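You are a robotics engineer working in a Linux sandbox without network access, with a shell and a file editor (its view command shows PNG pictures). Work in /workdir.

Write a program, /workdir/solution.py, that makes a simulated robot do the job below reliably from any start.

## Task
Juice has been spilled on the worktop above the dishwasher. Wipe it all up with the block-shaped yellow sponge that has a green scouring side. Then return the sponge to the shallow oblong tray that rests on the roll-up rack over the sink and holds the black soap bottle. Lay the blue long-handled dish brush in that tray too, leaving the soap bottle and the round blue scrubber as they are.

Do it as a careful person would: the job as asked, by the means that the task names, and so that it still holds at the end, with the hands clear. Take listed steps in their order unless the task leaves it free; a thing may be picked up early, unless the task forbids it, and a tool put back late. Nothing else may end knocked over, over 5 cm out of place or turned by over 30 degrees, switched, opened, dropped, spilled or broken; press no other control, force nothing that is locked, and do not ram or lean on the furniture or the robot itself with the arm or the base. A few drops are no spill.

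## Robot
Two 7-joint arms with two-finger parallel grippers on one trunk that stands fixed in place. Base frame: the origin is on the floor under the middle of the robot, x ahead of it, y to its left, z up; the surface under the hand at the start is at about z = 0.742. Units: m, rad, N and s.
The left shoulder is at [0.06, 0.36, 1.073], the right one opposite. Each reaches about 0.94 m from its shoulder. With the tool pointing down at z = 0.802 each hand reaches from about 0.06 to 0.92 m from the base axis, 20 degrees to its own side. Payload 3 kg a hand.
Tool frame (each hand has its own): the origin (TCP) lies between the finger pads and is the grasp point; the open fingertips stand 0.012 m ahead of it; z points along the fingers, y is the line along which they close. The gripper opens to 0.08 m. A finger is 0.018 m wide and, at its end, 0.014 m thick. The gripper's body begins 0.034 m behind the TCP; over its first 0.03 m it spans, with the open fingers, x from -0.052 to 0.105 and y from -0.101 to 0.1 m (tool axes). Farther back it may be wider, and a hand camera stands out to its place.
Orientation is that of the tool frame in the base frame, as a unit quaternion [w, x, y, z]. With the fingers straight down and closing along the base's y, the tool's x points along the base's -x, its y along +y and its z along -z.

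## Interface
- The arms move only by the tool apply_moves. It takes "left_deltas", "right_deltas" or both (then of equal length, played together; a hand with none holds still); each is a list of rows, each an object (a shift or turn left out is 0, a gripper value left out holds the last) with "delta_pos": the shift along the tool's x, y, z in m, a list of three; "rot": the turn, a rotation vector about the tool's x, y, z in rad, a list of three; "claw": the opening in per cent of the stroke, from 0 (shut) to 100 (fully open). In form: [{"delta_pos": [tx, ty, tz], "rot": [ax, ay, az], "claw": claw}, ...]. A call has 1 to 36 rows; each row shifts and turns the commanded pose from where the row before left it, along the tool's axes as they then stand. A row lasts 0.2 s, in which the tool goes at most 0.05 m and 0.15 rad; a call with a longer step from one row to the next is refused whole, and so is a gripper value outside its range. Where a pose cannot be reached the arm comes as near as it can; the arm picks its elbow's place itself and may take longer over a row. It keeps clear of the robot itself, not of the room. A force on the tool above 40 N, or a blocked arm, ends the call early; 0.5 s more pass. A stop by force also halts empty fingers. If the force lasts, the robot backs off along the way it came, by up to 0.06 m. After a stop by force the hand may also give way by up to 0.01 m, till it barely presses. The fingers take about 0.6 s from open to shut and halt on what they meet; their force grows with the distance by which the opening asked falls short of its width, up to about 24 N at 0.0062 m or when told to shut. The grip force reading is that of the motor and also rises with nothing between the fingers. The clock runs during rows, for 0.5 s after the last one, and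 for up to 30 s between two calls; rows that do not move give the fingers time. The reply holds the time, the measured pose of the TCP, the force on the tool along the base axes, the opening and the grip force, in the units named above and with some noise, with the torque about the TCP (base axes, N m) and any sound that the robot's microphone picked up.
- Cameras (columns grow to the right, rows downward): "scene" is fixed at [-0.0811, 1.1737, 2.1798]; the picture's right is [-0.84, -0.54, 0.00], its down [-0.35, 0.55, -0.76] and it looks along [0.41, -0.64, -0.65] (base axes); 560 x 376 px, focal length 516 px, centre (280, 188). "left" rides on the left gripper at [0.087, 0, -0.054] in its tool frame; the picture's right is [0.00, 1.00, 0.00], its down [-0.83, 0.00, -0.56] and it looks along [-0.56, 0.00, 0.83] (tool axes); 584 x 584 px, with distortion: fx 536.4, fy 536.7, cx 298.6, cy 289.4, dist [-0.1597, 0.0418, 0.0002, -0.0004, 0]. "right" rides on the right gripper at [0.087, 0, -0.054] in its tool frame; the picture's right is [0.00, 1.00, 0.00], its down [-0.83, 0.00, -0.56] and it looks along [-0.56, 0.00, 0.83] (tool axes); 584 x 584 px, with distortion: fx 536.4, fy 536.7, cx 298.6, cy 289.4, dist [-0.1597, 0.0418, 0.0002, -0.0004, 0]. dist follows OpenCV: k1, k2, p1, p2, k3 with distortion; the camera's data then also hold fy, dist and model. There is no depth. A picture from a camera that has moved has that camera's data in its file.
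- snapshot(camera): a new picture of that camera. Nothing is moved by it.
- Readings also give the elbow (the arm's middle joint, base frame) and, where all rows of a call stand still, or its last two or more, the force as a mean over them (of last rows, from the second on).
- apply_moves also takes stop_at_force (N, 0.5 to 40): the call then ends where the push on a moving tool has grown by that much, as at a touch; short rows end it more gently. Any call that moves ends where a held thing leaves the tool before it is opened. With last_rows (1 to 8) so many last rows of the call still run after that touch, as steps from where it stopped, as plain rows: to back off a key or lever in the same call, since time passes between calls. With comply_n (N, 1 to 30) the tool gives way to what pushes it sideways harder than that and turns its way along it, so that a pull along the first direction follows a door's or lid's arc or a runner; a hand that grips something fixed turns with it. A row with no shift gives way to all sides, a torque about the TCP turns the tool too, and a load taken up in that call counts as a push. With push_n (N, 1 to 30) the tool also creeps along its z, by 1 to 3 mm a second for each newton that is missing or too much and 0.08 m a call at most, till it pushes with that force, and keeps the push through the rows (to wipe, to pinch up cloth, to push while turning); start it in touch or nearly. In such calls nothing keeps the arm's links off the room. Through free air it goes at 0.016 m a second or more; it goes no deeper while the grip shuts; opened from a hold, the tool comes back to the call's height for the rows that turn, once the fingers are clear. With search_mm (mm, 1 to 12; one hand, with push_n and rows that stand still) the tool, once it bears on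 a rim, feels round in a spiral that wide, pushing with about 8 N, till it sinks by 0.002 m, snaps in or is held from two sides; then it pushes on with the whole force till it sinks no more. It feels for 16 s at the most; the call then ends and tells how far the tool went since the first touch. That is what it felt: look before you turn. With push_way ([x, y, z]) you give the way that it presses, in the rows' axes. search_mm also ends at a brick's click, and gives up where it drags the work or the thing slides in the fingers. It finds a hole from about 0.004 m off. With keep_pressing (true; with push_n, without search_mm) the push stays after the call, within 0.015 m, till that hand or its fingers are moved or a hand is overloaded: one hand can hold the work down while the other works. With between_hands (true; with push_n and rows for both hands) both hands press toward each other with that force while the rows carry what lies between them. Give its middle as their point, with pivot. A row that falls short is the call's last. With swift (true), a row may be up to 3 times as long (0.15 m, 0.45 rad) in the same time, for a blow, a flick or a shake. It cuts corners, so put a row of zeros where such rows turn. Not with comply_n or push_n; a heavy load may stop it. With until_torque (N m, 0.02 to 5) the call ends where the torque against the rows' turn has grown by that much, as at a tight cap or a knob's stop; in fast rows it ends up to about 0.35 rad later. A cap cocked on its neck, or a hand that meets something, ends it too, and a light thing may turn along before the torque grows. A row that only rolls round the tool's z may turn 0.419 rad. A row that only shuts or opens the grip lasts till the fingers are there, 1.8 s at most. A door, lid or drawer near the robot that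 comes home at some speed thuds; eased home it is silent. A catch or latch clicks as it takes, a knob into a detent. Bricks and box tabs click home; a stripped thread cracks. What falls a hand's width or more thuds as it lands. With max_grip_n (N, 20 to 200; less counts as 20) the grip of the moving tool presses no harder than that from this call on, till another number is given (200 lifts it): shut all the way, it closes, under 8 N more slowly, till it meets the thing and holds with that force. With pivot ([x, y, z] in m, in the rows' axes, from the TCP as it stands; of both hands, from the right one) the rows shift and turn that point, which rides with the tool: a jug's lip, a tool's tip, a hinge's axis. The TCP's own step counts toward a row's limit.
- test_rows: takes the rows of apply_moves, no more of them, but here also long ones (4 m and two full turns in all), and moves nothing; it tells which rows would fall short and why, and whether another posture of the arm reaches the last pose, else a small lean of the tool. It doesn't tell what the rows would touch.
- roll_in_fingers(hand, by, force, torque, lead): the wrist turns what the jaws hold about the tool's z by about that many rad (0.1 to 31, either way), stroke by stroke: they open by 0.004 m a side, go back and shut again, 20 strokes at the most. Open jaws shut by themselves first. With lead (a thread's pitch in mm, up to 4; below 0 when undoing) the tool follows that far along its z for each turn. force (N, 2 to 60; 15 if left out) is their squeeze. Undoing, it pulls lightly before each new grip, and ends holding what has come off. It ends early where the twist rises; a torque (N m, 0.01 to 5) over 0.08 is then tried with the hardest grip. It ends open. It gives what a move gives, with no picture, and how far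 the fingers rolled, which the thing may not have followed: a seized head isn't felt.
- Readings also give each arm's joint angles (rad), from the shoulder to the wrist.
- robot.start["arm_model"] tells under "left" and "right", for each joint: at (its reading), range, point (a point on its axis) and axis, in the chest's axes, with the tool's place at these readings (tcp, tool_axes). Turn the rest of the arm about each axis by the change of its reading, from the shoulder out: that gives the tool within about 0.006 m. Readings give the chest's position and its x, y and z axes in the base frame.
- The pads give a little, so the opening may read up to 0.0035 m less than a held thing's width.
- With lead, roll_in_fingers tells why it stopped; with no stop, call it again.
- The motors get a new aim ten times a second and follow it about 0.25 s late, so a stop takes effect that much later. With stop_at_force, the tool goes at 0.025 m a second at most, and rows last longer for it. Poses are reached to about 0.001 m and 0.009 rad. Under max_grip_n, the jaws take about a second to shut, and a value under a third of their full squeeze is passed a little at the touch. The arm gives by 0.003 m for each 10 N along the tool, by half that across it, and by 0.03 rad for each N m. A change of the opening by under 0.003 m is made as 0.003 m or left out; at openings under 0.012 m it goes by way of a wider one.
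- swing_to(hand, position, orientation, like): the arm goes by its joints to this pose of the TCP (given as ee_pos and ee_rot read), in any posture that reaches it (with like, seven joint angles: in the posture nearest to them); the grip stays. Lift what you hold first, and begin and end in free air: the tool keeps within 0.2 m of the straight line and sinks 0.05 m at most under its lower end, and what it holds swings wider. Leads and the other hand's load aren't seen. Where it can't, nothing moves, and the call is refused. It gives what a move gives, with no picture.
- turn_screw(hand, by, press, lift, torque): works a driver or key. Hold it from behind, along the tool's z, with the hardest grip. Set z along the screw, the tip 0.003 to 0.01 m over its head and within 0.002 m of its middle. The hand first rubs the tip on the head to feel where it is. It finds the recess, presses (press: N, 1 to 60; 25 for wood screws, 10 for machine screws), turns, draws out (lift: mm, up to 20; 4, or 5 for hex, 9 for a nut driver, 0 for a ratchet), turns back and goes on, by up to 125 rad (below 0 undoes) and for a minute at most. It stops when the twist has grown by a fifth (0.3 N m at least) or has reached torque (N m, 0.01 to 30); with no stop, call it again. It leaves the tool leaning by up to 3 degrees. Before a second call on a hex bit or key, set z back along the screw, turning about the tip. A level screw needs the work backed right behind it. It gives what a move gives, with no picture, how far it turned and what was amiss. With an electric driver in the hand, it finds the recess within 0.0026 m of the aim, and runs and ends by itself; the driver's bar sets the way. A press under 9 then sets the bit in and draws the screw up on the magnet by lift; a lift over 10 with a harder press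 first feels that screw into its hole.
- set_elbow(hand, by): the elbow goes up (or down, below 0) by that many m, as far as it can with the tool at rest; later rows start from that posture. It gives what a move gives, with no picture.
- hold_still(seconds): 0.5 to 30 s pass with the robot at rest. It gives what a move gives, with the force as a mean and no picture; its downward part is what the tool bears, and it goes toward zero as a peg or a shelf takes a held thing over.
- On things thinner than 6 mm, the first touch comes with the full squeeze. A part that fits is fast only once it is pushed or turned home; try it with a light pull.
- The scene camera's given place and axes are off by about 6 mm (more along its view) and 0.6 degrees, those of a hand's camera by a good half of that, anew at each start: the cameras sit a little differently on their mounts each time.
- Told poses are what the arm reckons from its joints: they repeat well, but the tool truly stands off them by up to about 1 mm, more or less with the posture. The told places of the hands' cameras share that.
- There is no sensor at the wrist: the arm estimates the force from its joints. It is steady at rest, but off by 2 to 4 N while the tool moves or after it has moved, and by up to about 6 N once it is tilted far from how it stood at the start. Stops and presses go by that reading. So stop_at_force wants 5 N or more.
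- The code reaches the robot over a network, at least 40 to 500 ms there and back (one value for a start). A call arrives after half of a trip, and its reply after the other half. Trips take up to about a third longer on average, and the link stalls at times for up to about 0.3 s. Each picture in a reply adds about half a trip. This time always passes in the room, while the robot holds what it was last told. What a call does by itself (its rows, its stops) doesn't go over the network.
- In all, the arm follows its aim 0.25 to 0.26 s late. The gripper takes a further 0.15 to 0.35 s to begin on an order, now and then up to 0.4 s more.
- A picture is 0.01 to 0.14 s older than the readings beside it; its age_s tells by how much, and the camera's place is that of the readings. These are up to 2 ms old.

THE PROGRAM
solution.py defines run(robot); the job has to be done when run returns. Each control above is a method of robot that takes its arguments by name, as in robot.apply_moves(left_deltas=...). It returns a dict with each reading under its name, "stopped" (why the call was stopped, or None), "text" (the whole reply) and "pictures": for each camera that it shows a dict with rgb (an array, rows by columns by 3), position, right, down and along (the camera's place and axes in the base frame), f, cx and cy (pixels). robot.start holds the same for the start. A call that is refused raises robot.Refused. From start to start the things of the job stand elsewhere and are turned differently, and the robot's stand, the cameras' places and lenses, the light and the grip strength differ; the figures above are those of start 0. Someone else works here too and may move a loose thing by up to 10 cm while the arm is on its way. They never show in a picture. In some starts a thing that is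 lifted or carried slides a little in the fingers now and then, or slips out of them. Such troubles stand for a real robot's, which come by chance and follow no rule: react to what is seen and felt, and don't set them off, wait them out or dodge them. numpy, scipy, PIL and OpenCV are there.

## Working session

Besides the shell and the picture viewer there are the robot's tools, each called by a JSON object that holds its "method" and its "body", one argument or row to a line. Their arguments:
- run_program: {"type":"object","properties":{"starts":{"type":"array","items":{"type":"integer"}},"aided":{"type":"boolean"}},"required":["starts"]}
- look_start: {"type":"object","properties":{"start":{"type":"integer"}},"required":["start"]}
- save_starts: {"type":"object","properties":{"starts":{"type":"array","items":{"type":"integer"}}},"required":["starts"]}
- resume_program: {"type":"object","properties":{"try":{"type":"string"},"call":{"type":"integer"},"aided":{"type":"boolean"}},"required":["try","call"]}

Start 0 reads:
time_s: 0.0
left_ee_pos: [0.6181, 0.3132, 1.1778]
left_ee_rot: [0.0, 0.0, 1.0, 0.0]
left_force: [0.0, 0.0, 0.0]
left_torque: [0.0, 0.0, 0.0]
left_gripper_width: 0.08
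left_grip_force: 0.1
left_joint angles: [0.093, -0.01, -0.009, 1.806, 0.0, 1.346, 0.084]
left_elbow: [0.139, 0.3531, 1.3902]
right_ee_pos: [0.6139, -0.1258, 1.2078]
right_ee_rot: [0.0, 0.0, 1.0, 0.0]
right_force: [0.0, 0.0, 0.0]
right_torque: [0.0, 0.0, 0.0]
right_gripper_width: 0.08
right_grip_force: 0.1
right_joint angles: [0.325, 0.129, 0.082, 1.553, -0.01, 1.459, 0.407]
right_elbow: [0.1742, -0.315, 1.376]
chest position: [-0.0, 0.0, 1.0729]
chest axes: [[1.0, -0.0002, 0.0], [0.0002, 1.0, 0.0], [0.0, 0.0, 1.0]]
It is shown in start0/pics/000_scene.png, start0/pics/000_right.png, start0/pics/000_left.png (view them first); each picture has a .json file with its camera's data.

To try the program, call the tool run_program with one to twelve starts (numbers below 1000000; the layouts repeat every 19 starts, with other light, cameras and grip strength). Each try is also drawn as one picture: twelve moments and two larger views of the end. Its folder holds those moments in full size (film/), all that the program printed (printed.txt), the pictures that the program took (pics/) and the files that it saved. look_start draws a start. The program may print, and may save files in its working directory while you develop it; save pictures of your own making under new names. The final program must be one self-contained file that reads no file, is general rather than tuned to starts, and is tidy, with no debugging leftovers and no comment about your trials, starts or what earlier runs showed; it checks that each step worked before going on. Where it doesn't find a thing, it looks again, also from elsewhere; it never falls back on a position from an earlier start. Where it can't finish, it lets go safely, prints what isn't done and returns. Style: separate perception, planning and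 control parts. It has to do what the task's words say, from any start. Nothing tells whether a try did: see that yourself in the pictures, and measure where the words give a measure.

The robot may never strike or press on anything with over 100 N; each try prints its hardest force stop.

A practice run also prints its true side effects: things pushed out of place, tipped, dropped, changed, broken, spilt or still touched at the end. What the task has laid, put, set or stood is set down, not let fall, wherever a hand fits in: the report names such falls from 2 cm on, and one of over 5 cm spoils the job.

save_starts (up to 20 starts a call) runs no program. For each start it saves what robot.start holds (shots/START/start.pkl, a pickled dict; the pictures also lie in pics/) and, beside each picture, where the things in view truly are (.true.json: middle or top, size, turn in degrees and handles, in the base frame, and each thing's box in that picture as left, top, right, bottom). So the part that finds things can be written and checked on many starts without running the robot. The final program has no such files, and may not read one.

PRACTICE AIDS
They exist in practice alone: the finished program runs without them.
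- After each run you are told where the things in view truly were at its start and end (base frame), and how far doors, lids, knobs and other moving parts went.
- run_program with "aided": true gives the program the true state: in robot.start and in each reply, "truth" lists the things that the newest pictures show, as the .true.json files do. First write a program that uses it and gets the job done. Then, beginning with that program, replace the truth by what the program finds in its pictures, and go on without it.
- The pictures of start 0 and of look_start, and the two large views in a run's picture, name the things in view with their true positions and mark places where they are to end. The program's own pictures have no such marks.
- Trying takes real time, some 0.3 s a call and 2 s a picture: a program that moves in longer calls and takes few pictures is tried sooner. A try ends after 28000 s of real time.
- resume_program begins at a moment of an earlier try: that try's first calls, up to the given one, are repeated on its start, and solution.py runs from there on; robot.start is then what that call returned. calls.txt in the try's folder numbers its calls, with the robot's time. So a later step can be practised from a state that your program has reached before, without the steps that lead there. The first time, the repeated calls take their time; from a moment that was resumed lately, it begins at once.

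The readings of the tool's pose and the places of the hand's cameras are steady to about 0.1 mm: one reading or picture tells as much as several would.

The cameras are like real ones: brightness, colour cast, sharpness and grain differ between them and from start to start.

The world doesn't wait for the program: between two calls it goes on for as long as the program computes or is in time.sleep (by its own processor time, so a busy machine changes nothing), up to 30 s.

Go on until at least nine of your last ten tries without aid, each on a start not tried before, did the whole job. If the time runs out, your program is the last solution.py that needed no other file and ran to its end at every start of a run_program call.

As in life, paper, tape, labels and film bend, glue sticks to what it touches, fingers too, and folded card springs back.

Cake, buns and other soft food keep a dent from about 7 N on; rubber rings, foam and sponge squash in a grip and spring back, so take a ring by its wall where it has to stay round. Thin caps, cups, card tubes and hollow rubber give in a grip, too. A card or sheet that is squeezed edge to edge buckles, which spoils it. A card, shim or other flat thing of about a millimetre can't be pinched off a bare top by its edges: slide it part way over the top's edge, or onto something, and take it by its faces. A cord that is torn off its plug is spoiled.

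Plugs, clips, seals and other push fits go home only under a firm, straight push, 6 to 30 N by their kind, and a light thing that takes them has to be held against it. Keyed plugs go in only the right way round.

```bash
cd /workdir; ls -laR . | head -50; cat start0/pics/*.json; nproc; python3 -V; pip list 2>/dev/null
```

```text
.:
total 16
drwxr-xr-x  4 agent agent 4096 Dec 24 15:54 .
drwxr-xr-x 22 root  root  4096 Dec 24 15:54 ..
drwxr-xr-x  2 agent agent 4096 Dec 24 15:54 pics
drwxr-xr-x  3 agent agent 4096 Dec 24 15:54 start0

./pics:
total 8
drwxr-xr-x 2 agent agent 4096 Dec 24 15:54 .
drwxr-xr-x 4 agent agent 4096 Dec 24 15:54 ..

./start0:
total 12
drwxr-xr-x 3 agent agent 4096 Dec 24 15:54 .
drwxr-xr-x 4 agent agent 4096 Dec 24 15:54 ..
drwxr-xr-x 2 agent agent 4096 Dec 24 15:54 pics

./start0/pics:
total 1188
drwxr-xr-x 2 agent agent   4096 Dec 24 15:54 .
drwxr-xr-x 3 agent agent   4096 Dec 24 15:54 ..
-rw-r--r-- 1 agent agent    275 Jan  1  1970 000_left.json
-rw-r--r-- 1 agent agent 432340 Jan  1  1970 000_left.png
-rw-r--r-- 1 agent agent    275 Jan  1  1970 000_right.json
-rw-r--r-- 1 agent agent 391559 Jan  1  1970 000_right.png
-rw-r--r-- 1 agent agent    198 Jan  1  1970 000_scene.json
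-rw-r--r-- 1 agent agent 365529 Jan  1  1970 000_scene.png
{"position": [0.5316, 0.3135, 1.2308], "right": [0.0006, 1.0, -0.0013], "down": [0.8274, 0.0003, 0.5616], "along": [0.5616, -0.0014, -0.8274], "f": 536.4, "cx": 298.6, "cy": 289.4, "fy": 536.7, "dist": [-0.1597, 0.0418, 0.0002, -0.0004, 0], "model": "radial", "age_s": 0.113}{"position": [0.528, -0.1258, 1.262], "right": [0.0006, 1.0, -0.0005], "down": [0.8274, -0.0002, 0.5615], "along": [0.5615, -0.0007, -0.8274], "f": 536.4, "cx": 298.6, "cy": 289.4, "fy": 536.7, "dist": [-0.1597, 0.0418, 0.0002, -0.0004, 0], "model": "radial", "age_s": 0.098}{"position": [-0.0811, 1.1737, 2.1798], "right": [-0.84, -0.5426, 0.0], "down": [-0.3549, 0.5494, -0.7564], "along": [0.4104, -0.6354, -0.6541], "f": 516.5, "cx": 280.0, "cy": 188.0, "age_s": 0.122}2
Python 3.13.15
```

View /workdir/start0/pics/000_scene.png

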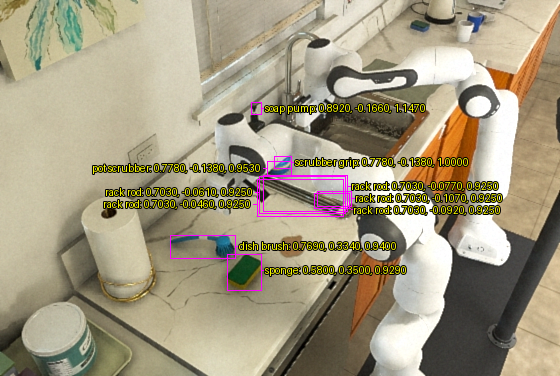

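View /workdir/start0/pics/000_right.png

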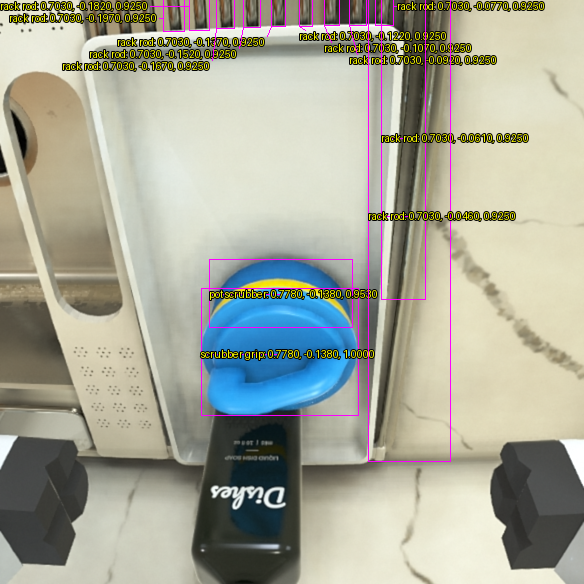

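View /workdir/start0/pics/000_left.png

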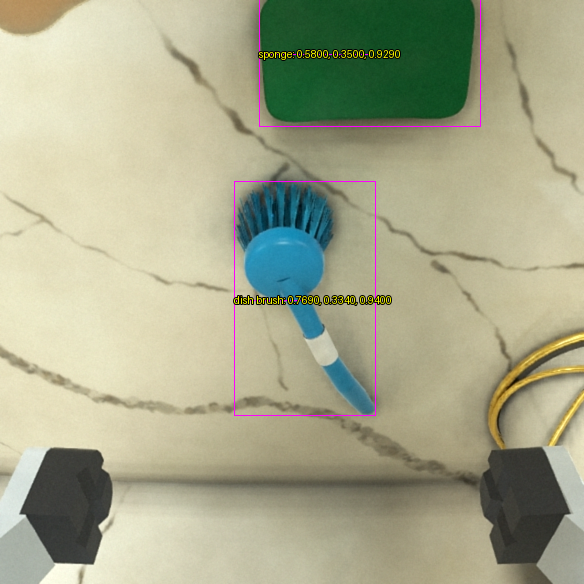

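{"method": "save_starts", "body": {
  "starts": [0,1,2,3,4,5,6,7,8,9,10,11,12,13,14,15,16,17,18]
}}

```text
shots/0: start.pkl, pics/000_scene.true.json, pics/000_right.true.json, pics/000_left.true.json
shots/1: start.pkl, pics/000_scene.true.json, pics/000_right.true.json, pics/000_left.true.json
shots/2: start.pkl, pics/000_scene.true.json, pics/000_right.true.json, pics/000_left.true.json
shots/3: start.pkl, pics/000_scene.true.json, pics/000_right.true.json, pics/000_left.true.json
shots/4: start.pkl, pics/000_scene.true.json, pics/000_right.true.json, pics/000_left.true.json
shots/5: start.pkl, pics/000_scene.true.json, pics/000_right.true.json, pics/000_left.true.json
shots/6: start.pkl, pics/000_scene.true.json, pics/000_right.true.json, pics/000_left.true.json
shots/7: start.pkl, pics/000_scene.true.json, pics/000_right.true.json, pics/000_left.true.json
shots/8: start.pkl, pics/000_scene.true.json, pics/000_right.true.json, pics/000_left.true.json
shots/9: start.pkl, pics/000_scene.true.json, pics/000_right.true.json, pics/000_left.true.json
shots/10: start.pkl, pics/000_scene.true.json, pics/000_right.true.json, pics/000_left.true.json
shots/11: start.pkl, pics/000_scene.true.json, pics/000_right.true.json, pics/000_left.true.json
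shots/12: start.pkl, pics/000_scene.true.json, pics/000_right.true.json, pics/000_left.true.json
shots/13: start.pkl, pics/000_scene.true.json, pics/000_right.true.json, pics/000_left.true.json
shots/14: start.pkl, pics/000_scene.true.json, pics/000_right.true.json, pics/000_left.true.json
shots/15: start.pkl, pics/000_scene.true.json, pics/000_right.true.json, pics/000_left.true.json
shots/16: start.pkl, pics/000_scene.true.json, pics/000_right.true.json, pics/000_left.true.json
shots/17: start.pkl, pics/000_scene.true.json, pics/000_right.true.json, pics/000_left.true.json
shots/18: start.pkl, pics/000_scene.true.json, pics/000_right.true.json, pics/000_left.true.json
```

{"method": "look_start", "body": {
  "start": 1
}}

```text
time_s: 0.0
left_ee_pos: [0.6032, 0.2546, 1.1527]
left_ee_rot: [0.0, 0.0, 1.0, 0.0]
left_force: [0.0, 0.0, 0.0]
left_torque: [0.0, 0.0, 0.0]
left_gripper_width: 0.08
left_grip_force: 0.1
left_joint angles: [0.07, -0.028, 0.119, 1.89, 0.003, 1.279, 0.188]
left_elbow: [0.1319, 0.345, 1.3911]
right_ee_pos: [0.6155, -0.2214, 1.1806]
right_ee_rot: [0.0, 0.0, 1.0, 0.0]
right_force: [0.0, 0.0, 0.0]
right_torque: [0.0, 0.0, 0.0]
right_gripper_width: 0.08
right_grip_force: 0.1
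right_joint angles: [0.154, 0.03, 0.093, 1.749, -0.003, 1.363, 0.246]
right_elbow: [0.1491, -0.3379, 1.3859]
chest position: [0.0, -0.0001, 1.073]
chest axes: [[1.0, -0.0002, 0.0], [0.0002, 1.0, 0.0], [0.0, 0.0, 1.0]]
pictures: runs/002_start1/pics/000_scene.png, runs/002_start1/pics/000_right.png, runs/002_start1/pics/000_left.png
```

```bash
cd /workdir; ls shots/0 shots/0/pics; cat shots/0/pics/000_scene.true.json; echo; cat shots/0/pics/000_right.true.json; echo; cat shots/0/pics/000_left.true.json; python3 -c "
import pickle
d=pickle.load(open('shots/0/start.pkl','rb'))
for k,v in d.items():
    if k=='pictures':
        for c,p in v.items(): print(c,{a:(b.shape if a=='rgb' else b) for a,b in p.items()})
    else: print(k,v)
"; python3 -c "import cv2,scipy,numpy; print(cv2.__version__,scipy.__version__,numpy.__version__)"; python3 -c "import matplotlib"; free -g
```

```text
shots/0:
pics
start.pkl

shots/0/pics:
000_left.json
000_left.png
000_left.true.json
000_right.json
000_right.png
000_right.true.json
000_scene.json
000_scene.png
000_scene.true.json
{"time_s": 0.0, "things": [{"name": "sponge", "centre": [0.58, 0.35, 0.929], "corners": [[0.611, 0.3, 0.939], [0.607, 0.402, 0.939], [0.549, 0.4, 0.939], [0.553, 0.298, 0.939]], "top_z": 0.943, "box": [227, 254, 261, 290]}, {"name": "dish brush", "centre": [0.769, 0.334, 0.94], "size": [0.216, 0.054, 0.064], "yaw": -159.0, "tilt": 6, "foot_top_z": [0.896, 0.984], "box": [170, 235, 235, 258]}, {"name": "scrubber grip", "centre": [0.778, -0.138, 1.0], "size": [0.108, 0.108, 0.056], "yaw": -78.0, "tilt": 0, "foot_top_z": [0.972, 1.028], "box": [274, 156, 291, 168]}, {"name": "soap pump", "centre": [0.892, -0.166, 1.147], "handles": [[0.892, -0.16, 1.156]], "moves": "slides", "axis": [0.0, 0.0, -1.0], "now": -0.0, "shut_open":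 [0.0, 0.011], "box": [251, 102, 261, 114]}, {"name": "rack rod", "centre": [0.703, -0.122, 0.925], "moves": "turns", "axis": [1.0, 0.0, 0.0], "pivot": [0.703, -0.129, 0.925], "now": 0.0, "shut_open": [0.0, 42.0]}, {"name": "rack rod", "centre": [0.703, -0.137, 0.925], "moves": "turns", "axis": [1.0, 0.0, 0.0], "pivot": [0.703, -0.144, 0.925], "now": 0.0, "shut_open": [0.0, 42.0]}, {"name": "rack rod", "centre": [0.703, -0.107, 0.925], "moves": "turns", "axis": [1.0, 0.0, 0.0], "pivot": [0.703, -0.114, 0.925], "now": 0.0, "shut_open": [0.0, 42.0], "box": [317, 191, 351, 206]}, {"name": "rack rod", "centre": [0.703, -0.152, 0.925], "moves": "turns", "axis": [1.0, 0.0, 0.0], "pivot": [0.703, -0.16, 0.925], "now": -0.0, "shut_open": [0.0, 42.0]}, {"name": "rack rod", "centre": [0.703, -0.092, 0.925], "moves": "turns", "axis": [1.0, 0.0, 0.0], "pivot": [0.703, -0.099, 0.925], "now": -0.0, "shut_open": [0.0, 42.0], "box": [314, 193, 349, 208]}, {"name": "rack rod", "centre": [0.703, -0.167, 0.925], "moves": "turns", "axis": [1.0, 0.0, 0.0], "pivot": [0.703, -0.175, 0.925], "now": -0.0, "shut_open": [0.0, 42.0]}, {"name": "rack rod", "centre": [0.703, -0.077, 0.925], "moves": "turns", "axis": [1.0, 0.0, 0.0], "pivot": [0.703, -0.084, 0.925], "now": -0.0, "shut_open": [0.0, 42.0], "box": [263, 175, 347, 211]}, {"name": "rack rod", "centre": [0.703, -0.182, 0.925], "moves": "turns", "axis": [1.0, 0.0, 0.0], "pivot": [0.703, -0.19, 0.925], "now": 0.0, "shut_open": [0.0, 42.0]}, {"name": "rack rod", "centre": [0.703, -0.061, 0.925], "moves": "turns", "axis": [1.0, 0.0, 0.0], "pivot": [0.703, -0.069, 0.925], "now": 0.0, "shut_open": [0.0, 42.0], "box": [259, 176, 345, 213]}, {"name": "pot scrubber", "centre": [0.778, -0.138, 0.953], "corners": [[0.815, -0.174, 0.939], [0.814, -0.101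, 0.94], [0.741, -0.102, 0.94], [0.742, -0.175, 0.939]], "top_z": 0.972, "box": [267, 161, 291, 175]}, {"name": "rack rod", "centre": [0.703, -0.197, 0.925], "moves": "turns", "axis": [1.0, 0.0, 0.0], "pivot": [0.703, -0.205, 0.925], "now": -0.0, "shut_open": [0.0, 42.0]}, {"name": "rack rod", "centre": [0.703, -0.046, 0.925], "moves": "turns", "axis": [1.0, 0.0, 0.0], "pivot": [0.703, -0.054, 0.925], "now": -0.0, "shut_open": [0.0, 42.0], "box": [257, 179, 343, 216]}]}
{"time_s": 0.0, "things": [{"name": "sponge", "centre": [0.58, 0.35, 0.929], "corners": [[0.611, 0.3, 0.939], [0.607, 0.402, 0.939], [0.549, 0.4, 0.939], [0.553, 0.298, 0.939]], "top_z": 0.943}, {"name": "dish brush", "centre": [0.769, 0.334, 0.94], "size": [0.216, 0.054, 0.064], "yaw": -159.0, "tilt": 6, "foot_top_z": [0.896, 0.984]}, {"name": "scrubber grip", "centre": [0.778, -0.138, 1.0], "size": [0.108, 0.108, 0.056], "yaw": -78.0, "tilt": 0, "foot_top_z": [0.972, 1.028], "box": [201, 288, 358, 415]}, {"name": "soap pump", "centre": [0.892, -0.166, 1.147], "handles": [[0.892, -0.16, 1.156]], "moves": "slides", "axis": [0.0, 0.0, -1.0], "now": -0.0, "shut_open": [0.0, 0.011]}, {"name": "rack rod", "centre": [0.703, -0.122, 0.925], "moves": "turns", "axis": [1.0, 0.0, 0.0], "pivot": [0.703, -0.129, 0.925], "now": 0.0, "shut_open": [0.0, 42.0], "box": [299, -25, 312, 26]}, {"name": "rack rod", "centre": [0.703, -0.137, 0.925], "moves": "turns", "axis": [1.0, 0.0, 0.0], "pivot": [0.703, -0.144, 0.925], "now": 0.0, "shut_open": [0.0, 42.0], "box": [271, -25, 285, 26]}, {"name": "rack rod", "centre": [0.703, -0.107, 0.925], "moves": "turns", "axis": [1.0, 0.0, 0.0], "pivot": [0.703, -0.114, 0.925], "now": 0.0, "shut_open": [0.0, 42.0], "box": [324, -25, 339, 25]}, {"name": "rack rod", "centre": [0.703, -0.152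, 0.925], "moves": "turns", "axis": [1.0, 0.0, 0.0], "pivot": [0.703, -0.16, 0.925], "now": -0.0, "shut_open": [0.0, 42.0], "box": [243, -25, 260, 27]}, {"name": "rack rod", "centre": [0.703, -0.092, 0.925], "moves": "turns", "axis": [1.0, 0.0, 0.0], "pivot": [0.703, -0.099, 0.925], "now": -0.0, "shut_open": [0.0, 42.0], "box": [349, -25, 366, 25]}, {"name": "rack rod", "centre": [0.703, -0.167, 0.925], "moves": "turns", "axis": [1.0, 0.0, 0.0], "pivot": [0.703, -0.175, 0.925], "now": -0.0, "shut_open": [0.0, 42.0], "box": [216, -24, 234, 28]}, {"name": "rack rod", "centre": [0.703, -0.077, 0.925], "moves": "turns", "axis": [1.0, 0.0, 0.0], "pivot": [0.703, -0.084, 0.925], "now": -0.0, "shut_open": [0.0, 42.0], "box": [375, -24, 393, 25]}, {"name": "rack rod", "centre": [0.703, -0.182, 0.925], "moves": "turns", "axis": [1.0, 0.0, 0.0], "pivot": [0.703, -0.19, 0.925], "now": 0.0, "shut_open": [0.0, 42.0], "box": [189, -24, 209, 30]}, {"name": "rack rod", "centre": [0.703, -0.061, 0.925], "moves": "turns", "axis": [1.0, 0.0, 0.0], "pivot": [0.703, -0.069, 0.925], "now": 0.0, "shut_open": [0.0, 42.0], "box": [381, -24, 425, 299]}, {"name": "pot scrubber", "centre": [0.778, -0.138, 0.953], "corners": [[0.815, -0.174, 0.939], [0.814, -0.101, 0.94], [0.741, -0.102, 0.94], [0.742, -0.175, 0.939]], "top_z": 0.972, "box": [209, 259, 352, 327]}, {"name": "rack rod", "centre": [0.703, -0.197, 0.925], "moves": "turns", "axis": [1.0, 0.0, 0.0], "pivot": [0.703, -0.205, 0.925], "now": -0.0, "shut_open": [0.0, 42.0], "box": [163, -23, 184, 31]}, {"name": "rack rod", "centre": [0.703, -0.046, 0.925], "moves": "turns", "axis": [1.0, 0.0, 0.0], "pivot": [0.703, -0.054, 0.925], "now": -0.0, "shut_open": [0.0, 42.0], "box": [368, -24, 450, 461]}]}
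{"time_s": 0.0, "things": [{"name": "sponge", "centre": [0.58, 0.35, 0.929], "corners": [[0.611, 0.3, 0.939], [0.607, 0.402, 0.939], [0.549, 0.4, 0.939], [0.553, 0.298, 0.939]], "top_z": 0.943, "box": [259, -15, 480, 126]}, {"name": "dish brush", "centre": [0.769, 0.334, 0.94], "size": [0.216, 0.054, 0.064], "yaw": -159.0, "tilt": 6, "foot_top_z": [0.896, 0.984], "box": [234, 181, 375, 415]}, {"name": "scrubber grip", "centre": [0.778, -0.138, 1.0], "size": [0.108, 0.108, 0.056], "yaw": -78.0, "tilt": 0, "foot_top_z": [0.972, 1.028]}, {"name": "soap pump", "centre": [0.892, -0.166, 1.147], "handles": [[0.892, -0.16, 1.156]], "moves": "slides", "axis": [0.0, 0.0, -1.0], "now": -0.0, "shut_open": [0.0, 0.011]}, {"name": "rack rod", "centre": [0.703, -0.122, 0.925], "moves": "turns", "axis": [1.0, 0.0, 0.0], "pivot": [0.703, -0.129, 0.925], "now": 0.0, "shut_open": [0.0, 42.0]}, {"name": "rack rod", "centre": [0.703, -0.137, 0.925], "moves": "turns", "axis": [1.0, 0.0, 0.0], "pivot": [0.703, -0.144, 0.925], "now": 0.0, "shut_open": [0.0, 42.0]}, {"name": "rack rod", "centre": [0.703, -0.107, 0.925], "moves": "turns", "axis": [1.0, 0.0, 0.0], "pivot": [0.703, -0.114, 0.925], "now": 0.0, "shut_open": [0.0, 42.0]}, {"name": "rack rod", "centre": [0.703, -0.152, 0.925], "moves": "turns", "axis": [1.0, 0.0, 0.0], "pivot": [0.703, -0.16, 0.925], "now": -0.0, "shut_open": [0.0, 42.0]}, {"name": "rack rod", "centre": [0.703, -0.092, 0.925], "moves": "turns", "axis": [1.0, 0.0, 0.0], "pivot": [0.703, -0.099, 0.925], "now": -0.0, "shut_open": [0.0, 42.0]}, {"name": "rack rod", "centre": [0.703, -0.167, 0.925], "moves": "turns", "axis": [1.0, 0.0, 0.0], "pivot": [0.703, -0.175, 0.925], "now": -0.0, "shut_open": [0.0, 42.0]}, {"name": "rack rod", "centre": [0.703, -0.077, 0.925], "moves":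 "turns", "axis": [1.0, 0.0, 0.0], "pivot": [0.703, -0.084, 0.925], "now": -0.0, "shut_open": [0.0, 42.0]}, {"name": "rack rod", "centre": [0.703, -0.182, 0.925], "moves": "turns", "axis": [1.0, 0.0, 0.0], "pivot": [0.703, -0.19, 0.925], "now": 0.0, "shut_open": [0.0, 42.0]}, {"name": "rack rod", "centre": [0.703, -0.061, 0.925], "moves": "turns", "axis": [1.0, 0.0, 0.0], "pivot": [0.703, -0.069, 0.925], "now": 0.0, "shut_open": [0.0, 42.0]}, {"name": "pot scrubber", "centre": [0.778, -0.138, 0.953], "corners": [[0.815, -0.174, 0.939], [0.814, -0.101, 0.94], [0.741, -0.102, 0.94], [0.742, -0.175, 0.939]], "top_z": 0.972}, {"name": "rack rod", "centre": [0.703, -0.197, 0.925], "moves": "turns", "axis": [1.0, 0.0, 0.0], "pivot": [0.703, -0.205, 0.925], "now": -0.0, "shut_open": [0.0, 42.0]}, {"name": "rack rod", "centre": [0.703, -0.046, 0.925], "moves": "turns", "axis": [1.0, 0.0, 0.0], "pivot": [0.703, -0.054, 0.925], "now": -0.0, "shut_open": [0.0, 42.0]}]}stopped None
text time_s: 0.0
left_ee_pos: [0.6181, 0.3132, 1.1778]
left_ee_rot: [0.0, 0.0, 1.0, 0.0]
left_force: [0.0, 0.0, 0.0]
left_torque: [0.0, 0.0, 0.0]
left_gripper_width: 0.08
left_grip_force: 0.1
left_joint angles: [0.093, -0.01, -0.009, 1.806, 0.0, 1.346, 0.084]
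left_elbow: [0.139, 0.3531, 1.3902]
right_ee_pos: [0.6139, -0.1258, 1.2078]
right_ee_rot: [0.0, 0.0, 1.0, 0.0]
right_force: [0.0, 0.0, 0.0]
right_torque: [0.0, 0.0, 0.0]
right_gripper_width: 0.08
right_grip_force: 0.1
right_joint angles: [0.325, 0.129, 0.082, 1.553, -0.01, 1.459, 0.407]
right_elbow: [0.1742, -0.315, 1.376]
chest position: [-0.0, 0.0, 1.0729]
chest axes: [[1.0, -0.0002, 0.0], [0.0002, 1.0, 0.0], [0.0, 0.0, 1.0]]
time_s 0.0
left_ee_pos [0.6181, 0.3132, 1.1778]
left_ee_rot [0.0, 0.0, 1.0, 0.0]
left_force [0.0, 0.0, 0.0]
left_torque [0.0, 0.0, 0.0]
left_gripper_width 0.08
left_grip_force 0.1
left_joint angles [0.093, -0.01, -0.009, 1.806, 0.0, 1.346, 0.084]
left_elbow [0.139, 0.3531, 1.3902]
right_ee_pos [0.6139, -0.1258, 1.2078]
right_ee_rot [0.0, 0.0, 1.0, 0.0]
right_force [0.0, 0.0, 0.0]
right_torque [0.0, 0.0, 0.0]
right_gripper_width 0.08
right_grip_force 0.1
right_joint angles [0.325, 0.129, 0.082, 1.553, -0.01, 1.459, 0.407]
right_elbow [0.1742, -0.315, 1.376]
chest position [-0.0, 0.0, 1.0729]
chest axes [[1.0, -0.0002, 0.0], [0.0002, 1.0, 0.0], [0.0, 0.0, 1.0]]
scene {'position': array([-0.0811,  1.1737,  2.1798]), 'right': array([-0.84  , -0.5426,  0.    ]), 'down': array([-0.3549,  0.5494, -0.7564]), 'along': array([ 0.4104, -0.6354, -0.6541]), 'f': 516.5, 'cx': 280.0, 'cy': 188.0, 'age_s': 0.122, 'rgb': (376, 560, 3)}
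right {'position': array([ 0.528 , -0.1258,  1.262 ]), 'right': array([ 6.e-04,  1.e+00, -5.e-04]), 'down': array([ 8.274e-01, -2.000e-04,  5.615e-01]), 'along': array([ 5.615e-01, -7.000e-04, -8.274e-01]), 'f': 536.4, 'cx': 298.6, 'cy': 289.4, 'fy': 536.7, 'dist': array([-0.1597,  0.0418,  0.0002, -0.0004,  0.    ]), 'model': 'radial', 'age_s': 0.098, 'rgb': (584, 584, 3)}
left {'position': array([0.5316, 0.3135, 1.2308]), 'right': array([ 6.0e-04,  1.0e+00, -1.3e-03]), 'down': array([8.274e-01, 3.000e-04, 5.616e-01]), 'along': array([ 0.5616, -0.0014, -0.8274]), 'f': 536.4, 'cx': 298.6, 'cy': 289.4, 'fy': 536.7, 'dist': array([-0.1597,  0.0418,  0.0002, -0.0004,  0.    ]), 'model': 'radial', 'age_s': 0.113, 'rgb': (584, 584, 3)}
arm_model {'left': {'at': [0.09233, -0.01082, -0.00873, 1.80607, -0.00017, 1.34652, 0.0836], 'range': [[-2.86234, 2.86234], [-1.72788, 1.72788], [-2.86234, 2.86234], [0.10472, 3.03687], [-2.86234, 2.86234], [-0.57596, 3.12414], [-3.64774, 2.07694]], 'point': [[0.06, 0.36, 0.0], [0.06, 0.36, 0.0], [0.0566, 0.3603, 0.316], [0.1388, 0.3534, 0.3169], [0.5302, 0.3206, 0.3118], [0.5302, 0.3206, 0.3118], [0.6178, 0.3133, 0.2048]], 'axis': [[0.0, 0.0, -1.0], [0.0922, 0.9957, 0.0], [0.0108, -0.001, -0.9999], [0.0835, 0.9965, -0.0001], [-0.9715, 0.0814, 0.2226], [0.0836, 0.9965, 0.0001], [0.0001, -0.0002, 1.0]], 'slides': [False, False, False, False, False, False, False], 'tcp': [0.6178, 0.3133, 0.1048], 'tool_axes': [[-1.0, 0.0001, 0.0001], [0.0001, 1.0, 0.0002], [-0.0001, 0.0002, -1.0]]}, 'right': {'at': [0.32463, 0.1295, 0.08168, 1.55404, -0.00977, 1.45857, 0.40701], 'range': [[-2.86234, 2.86234], [-1.72788, 1.72788], [-2.86234, 2.86234], [0.10472, 3.03687], [-2.86234, 2.86234], [-0.57596, 3.12414], [-3.64774, 2.07694]], 'point': [[0.06, -0.36, 0.0],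 [0.06, -0.36, 0.0], [0.0987, -0.347, 0.3134], [0.1738, -0.3146, 0.3027], [0.5331, -0.1608, 0.3417], [0.5331, -0.1608, 0.3417], [0.6138, -0.1259, 0.2347]], 'axis': [[0.0, 0.0, 1.0], [-0.319, 0.9478, 0.0], [0.1224, 0.0412, 0.9916], [-0.3946, 0.9188, 0.0105], [0.9126, 0.3932, -0.1121], [-0.3956, 0.9184, 0.0007], [-0.0005, 0.0006, -1.0]], 'slides': [False, False, False, False, False, False, False], 'tcp': [0.6138, -0.1258, 0.1346], 'tool_axes': [[-1.0, 0.0002, 0.0005], [0.0002, 1.0, 0.0006], [-0.0005, 0.0006, -1.0]]}}
4.12.0 1.16.1 2.3.5
               total        used        free      shared  buff/cache   available
Mem:               3           0           3           0           0           3
Swap:              0           0           0Traceback (most recent call last):
  File "<string>", line 1, in <module>
    import matplotlib
ModuleNotFoundError: No module named 'matplotlib'
```

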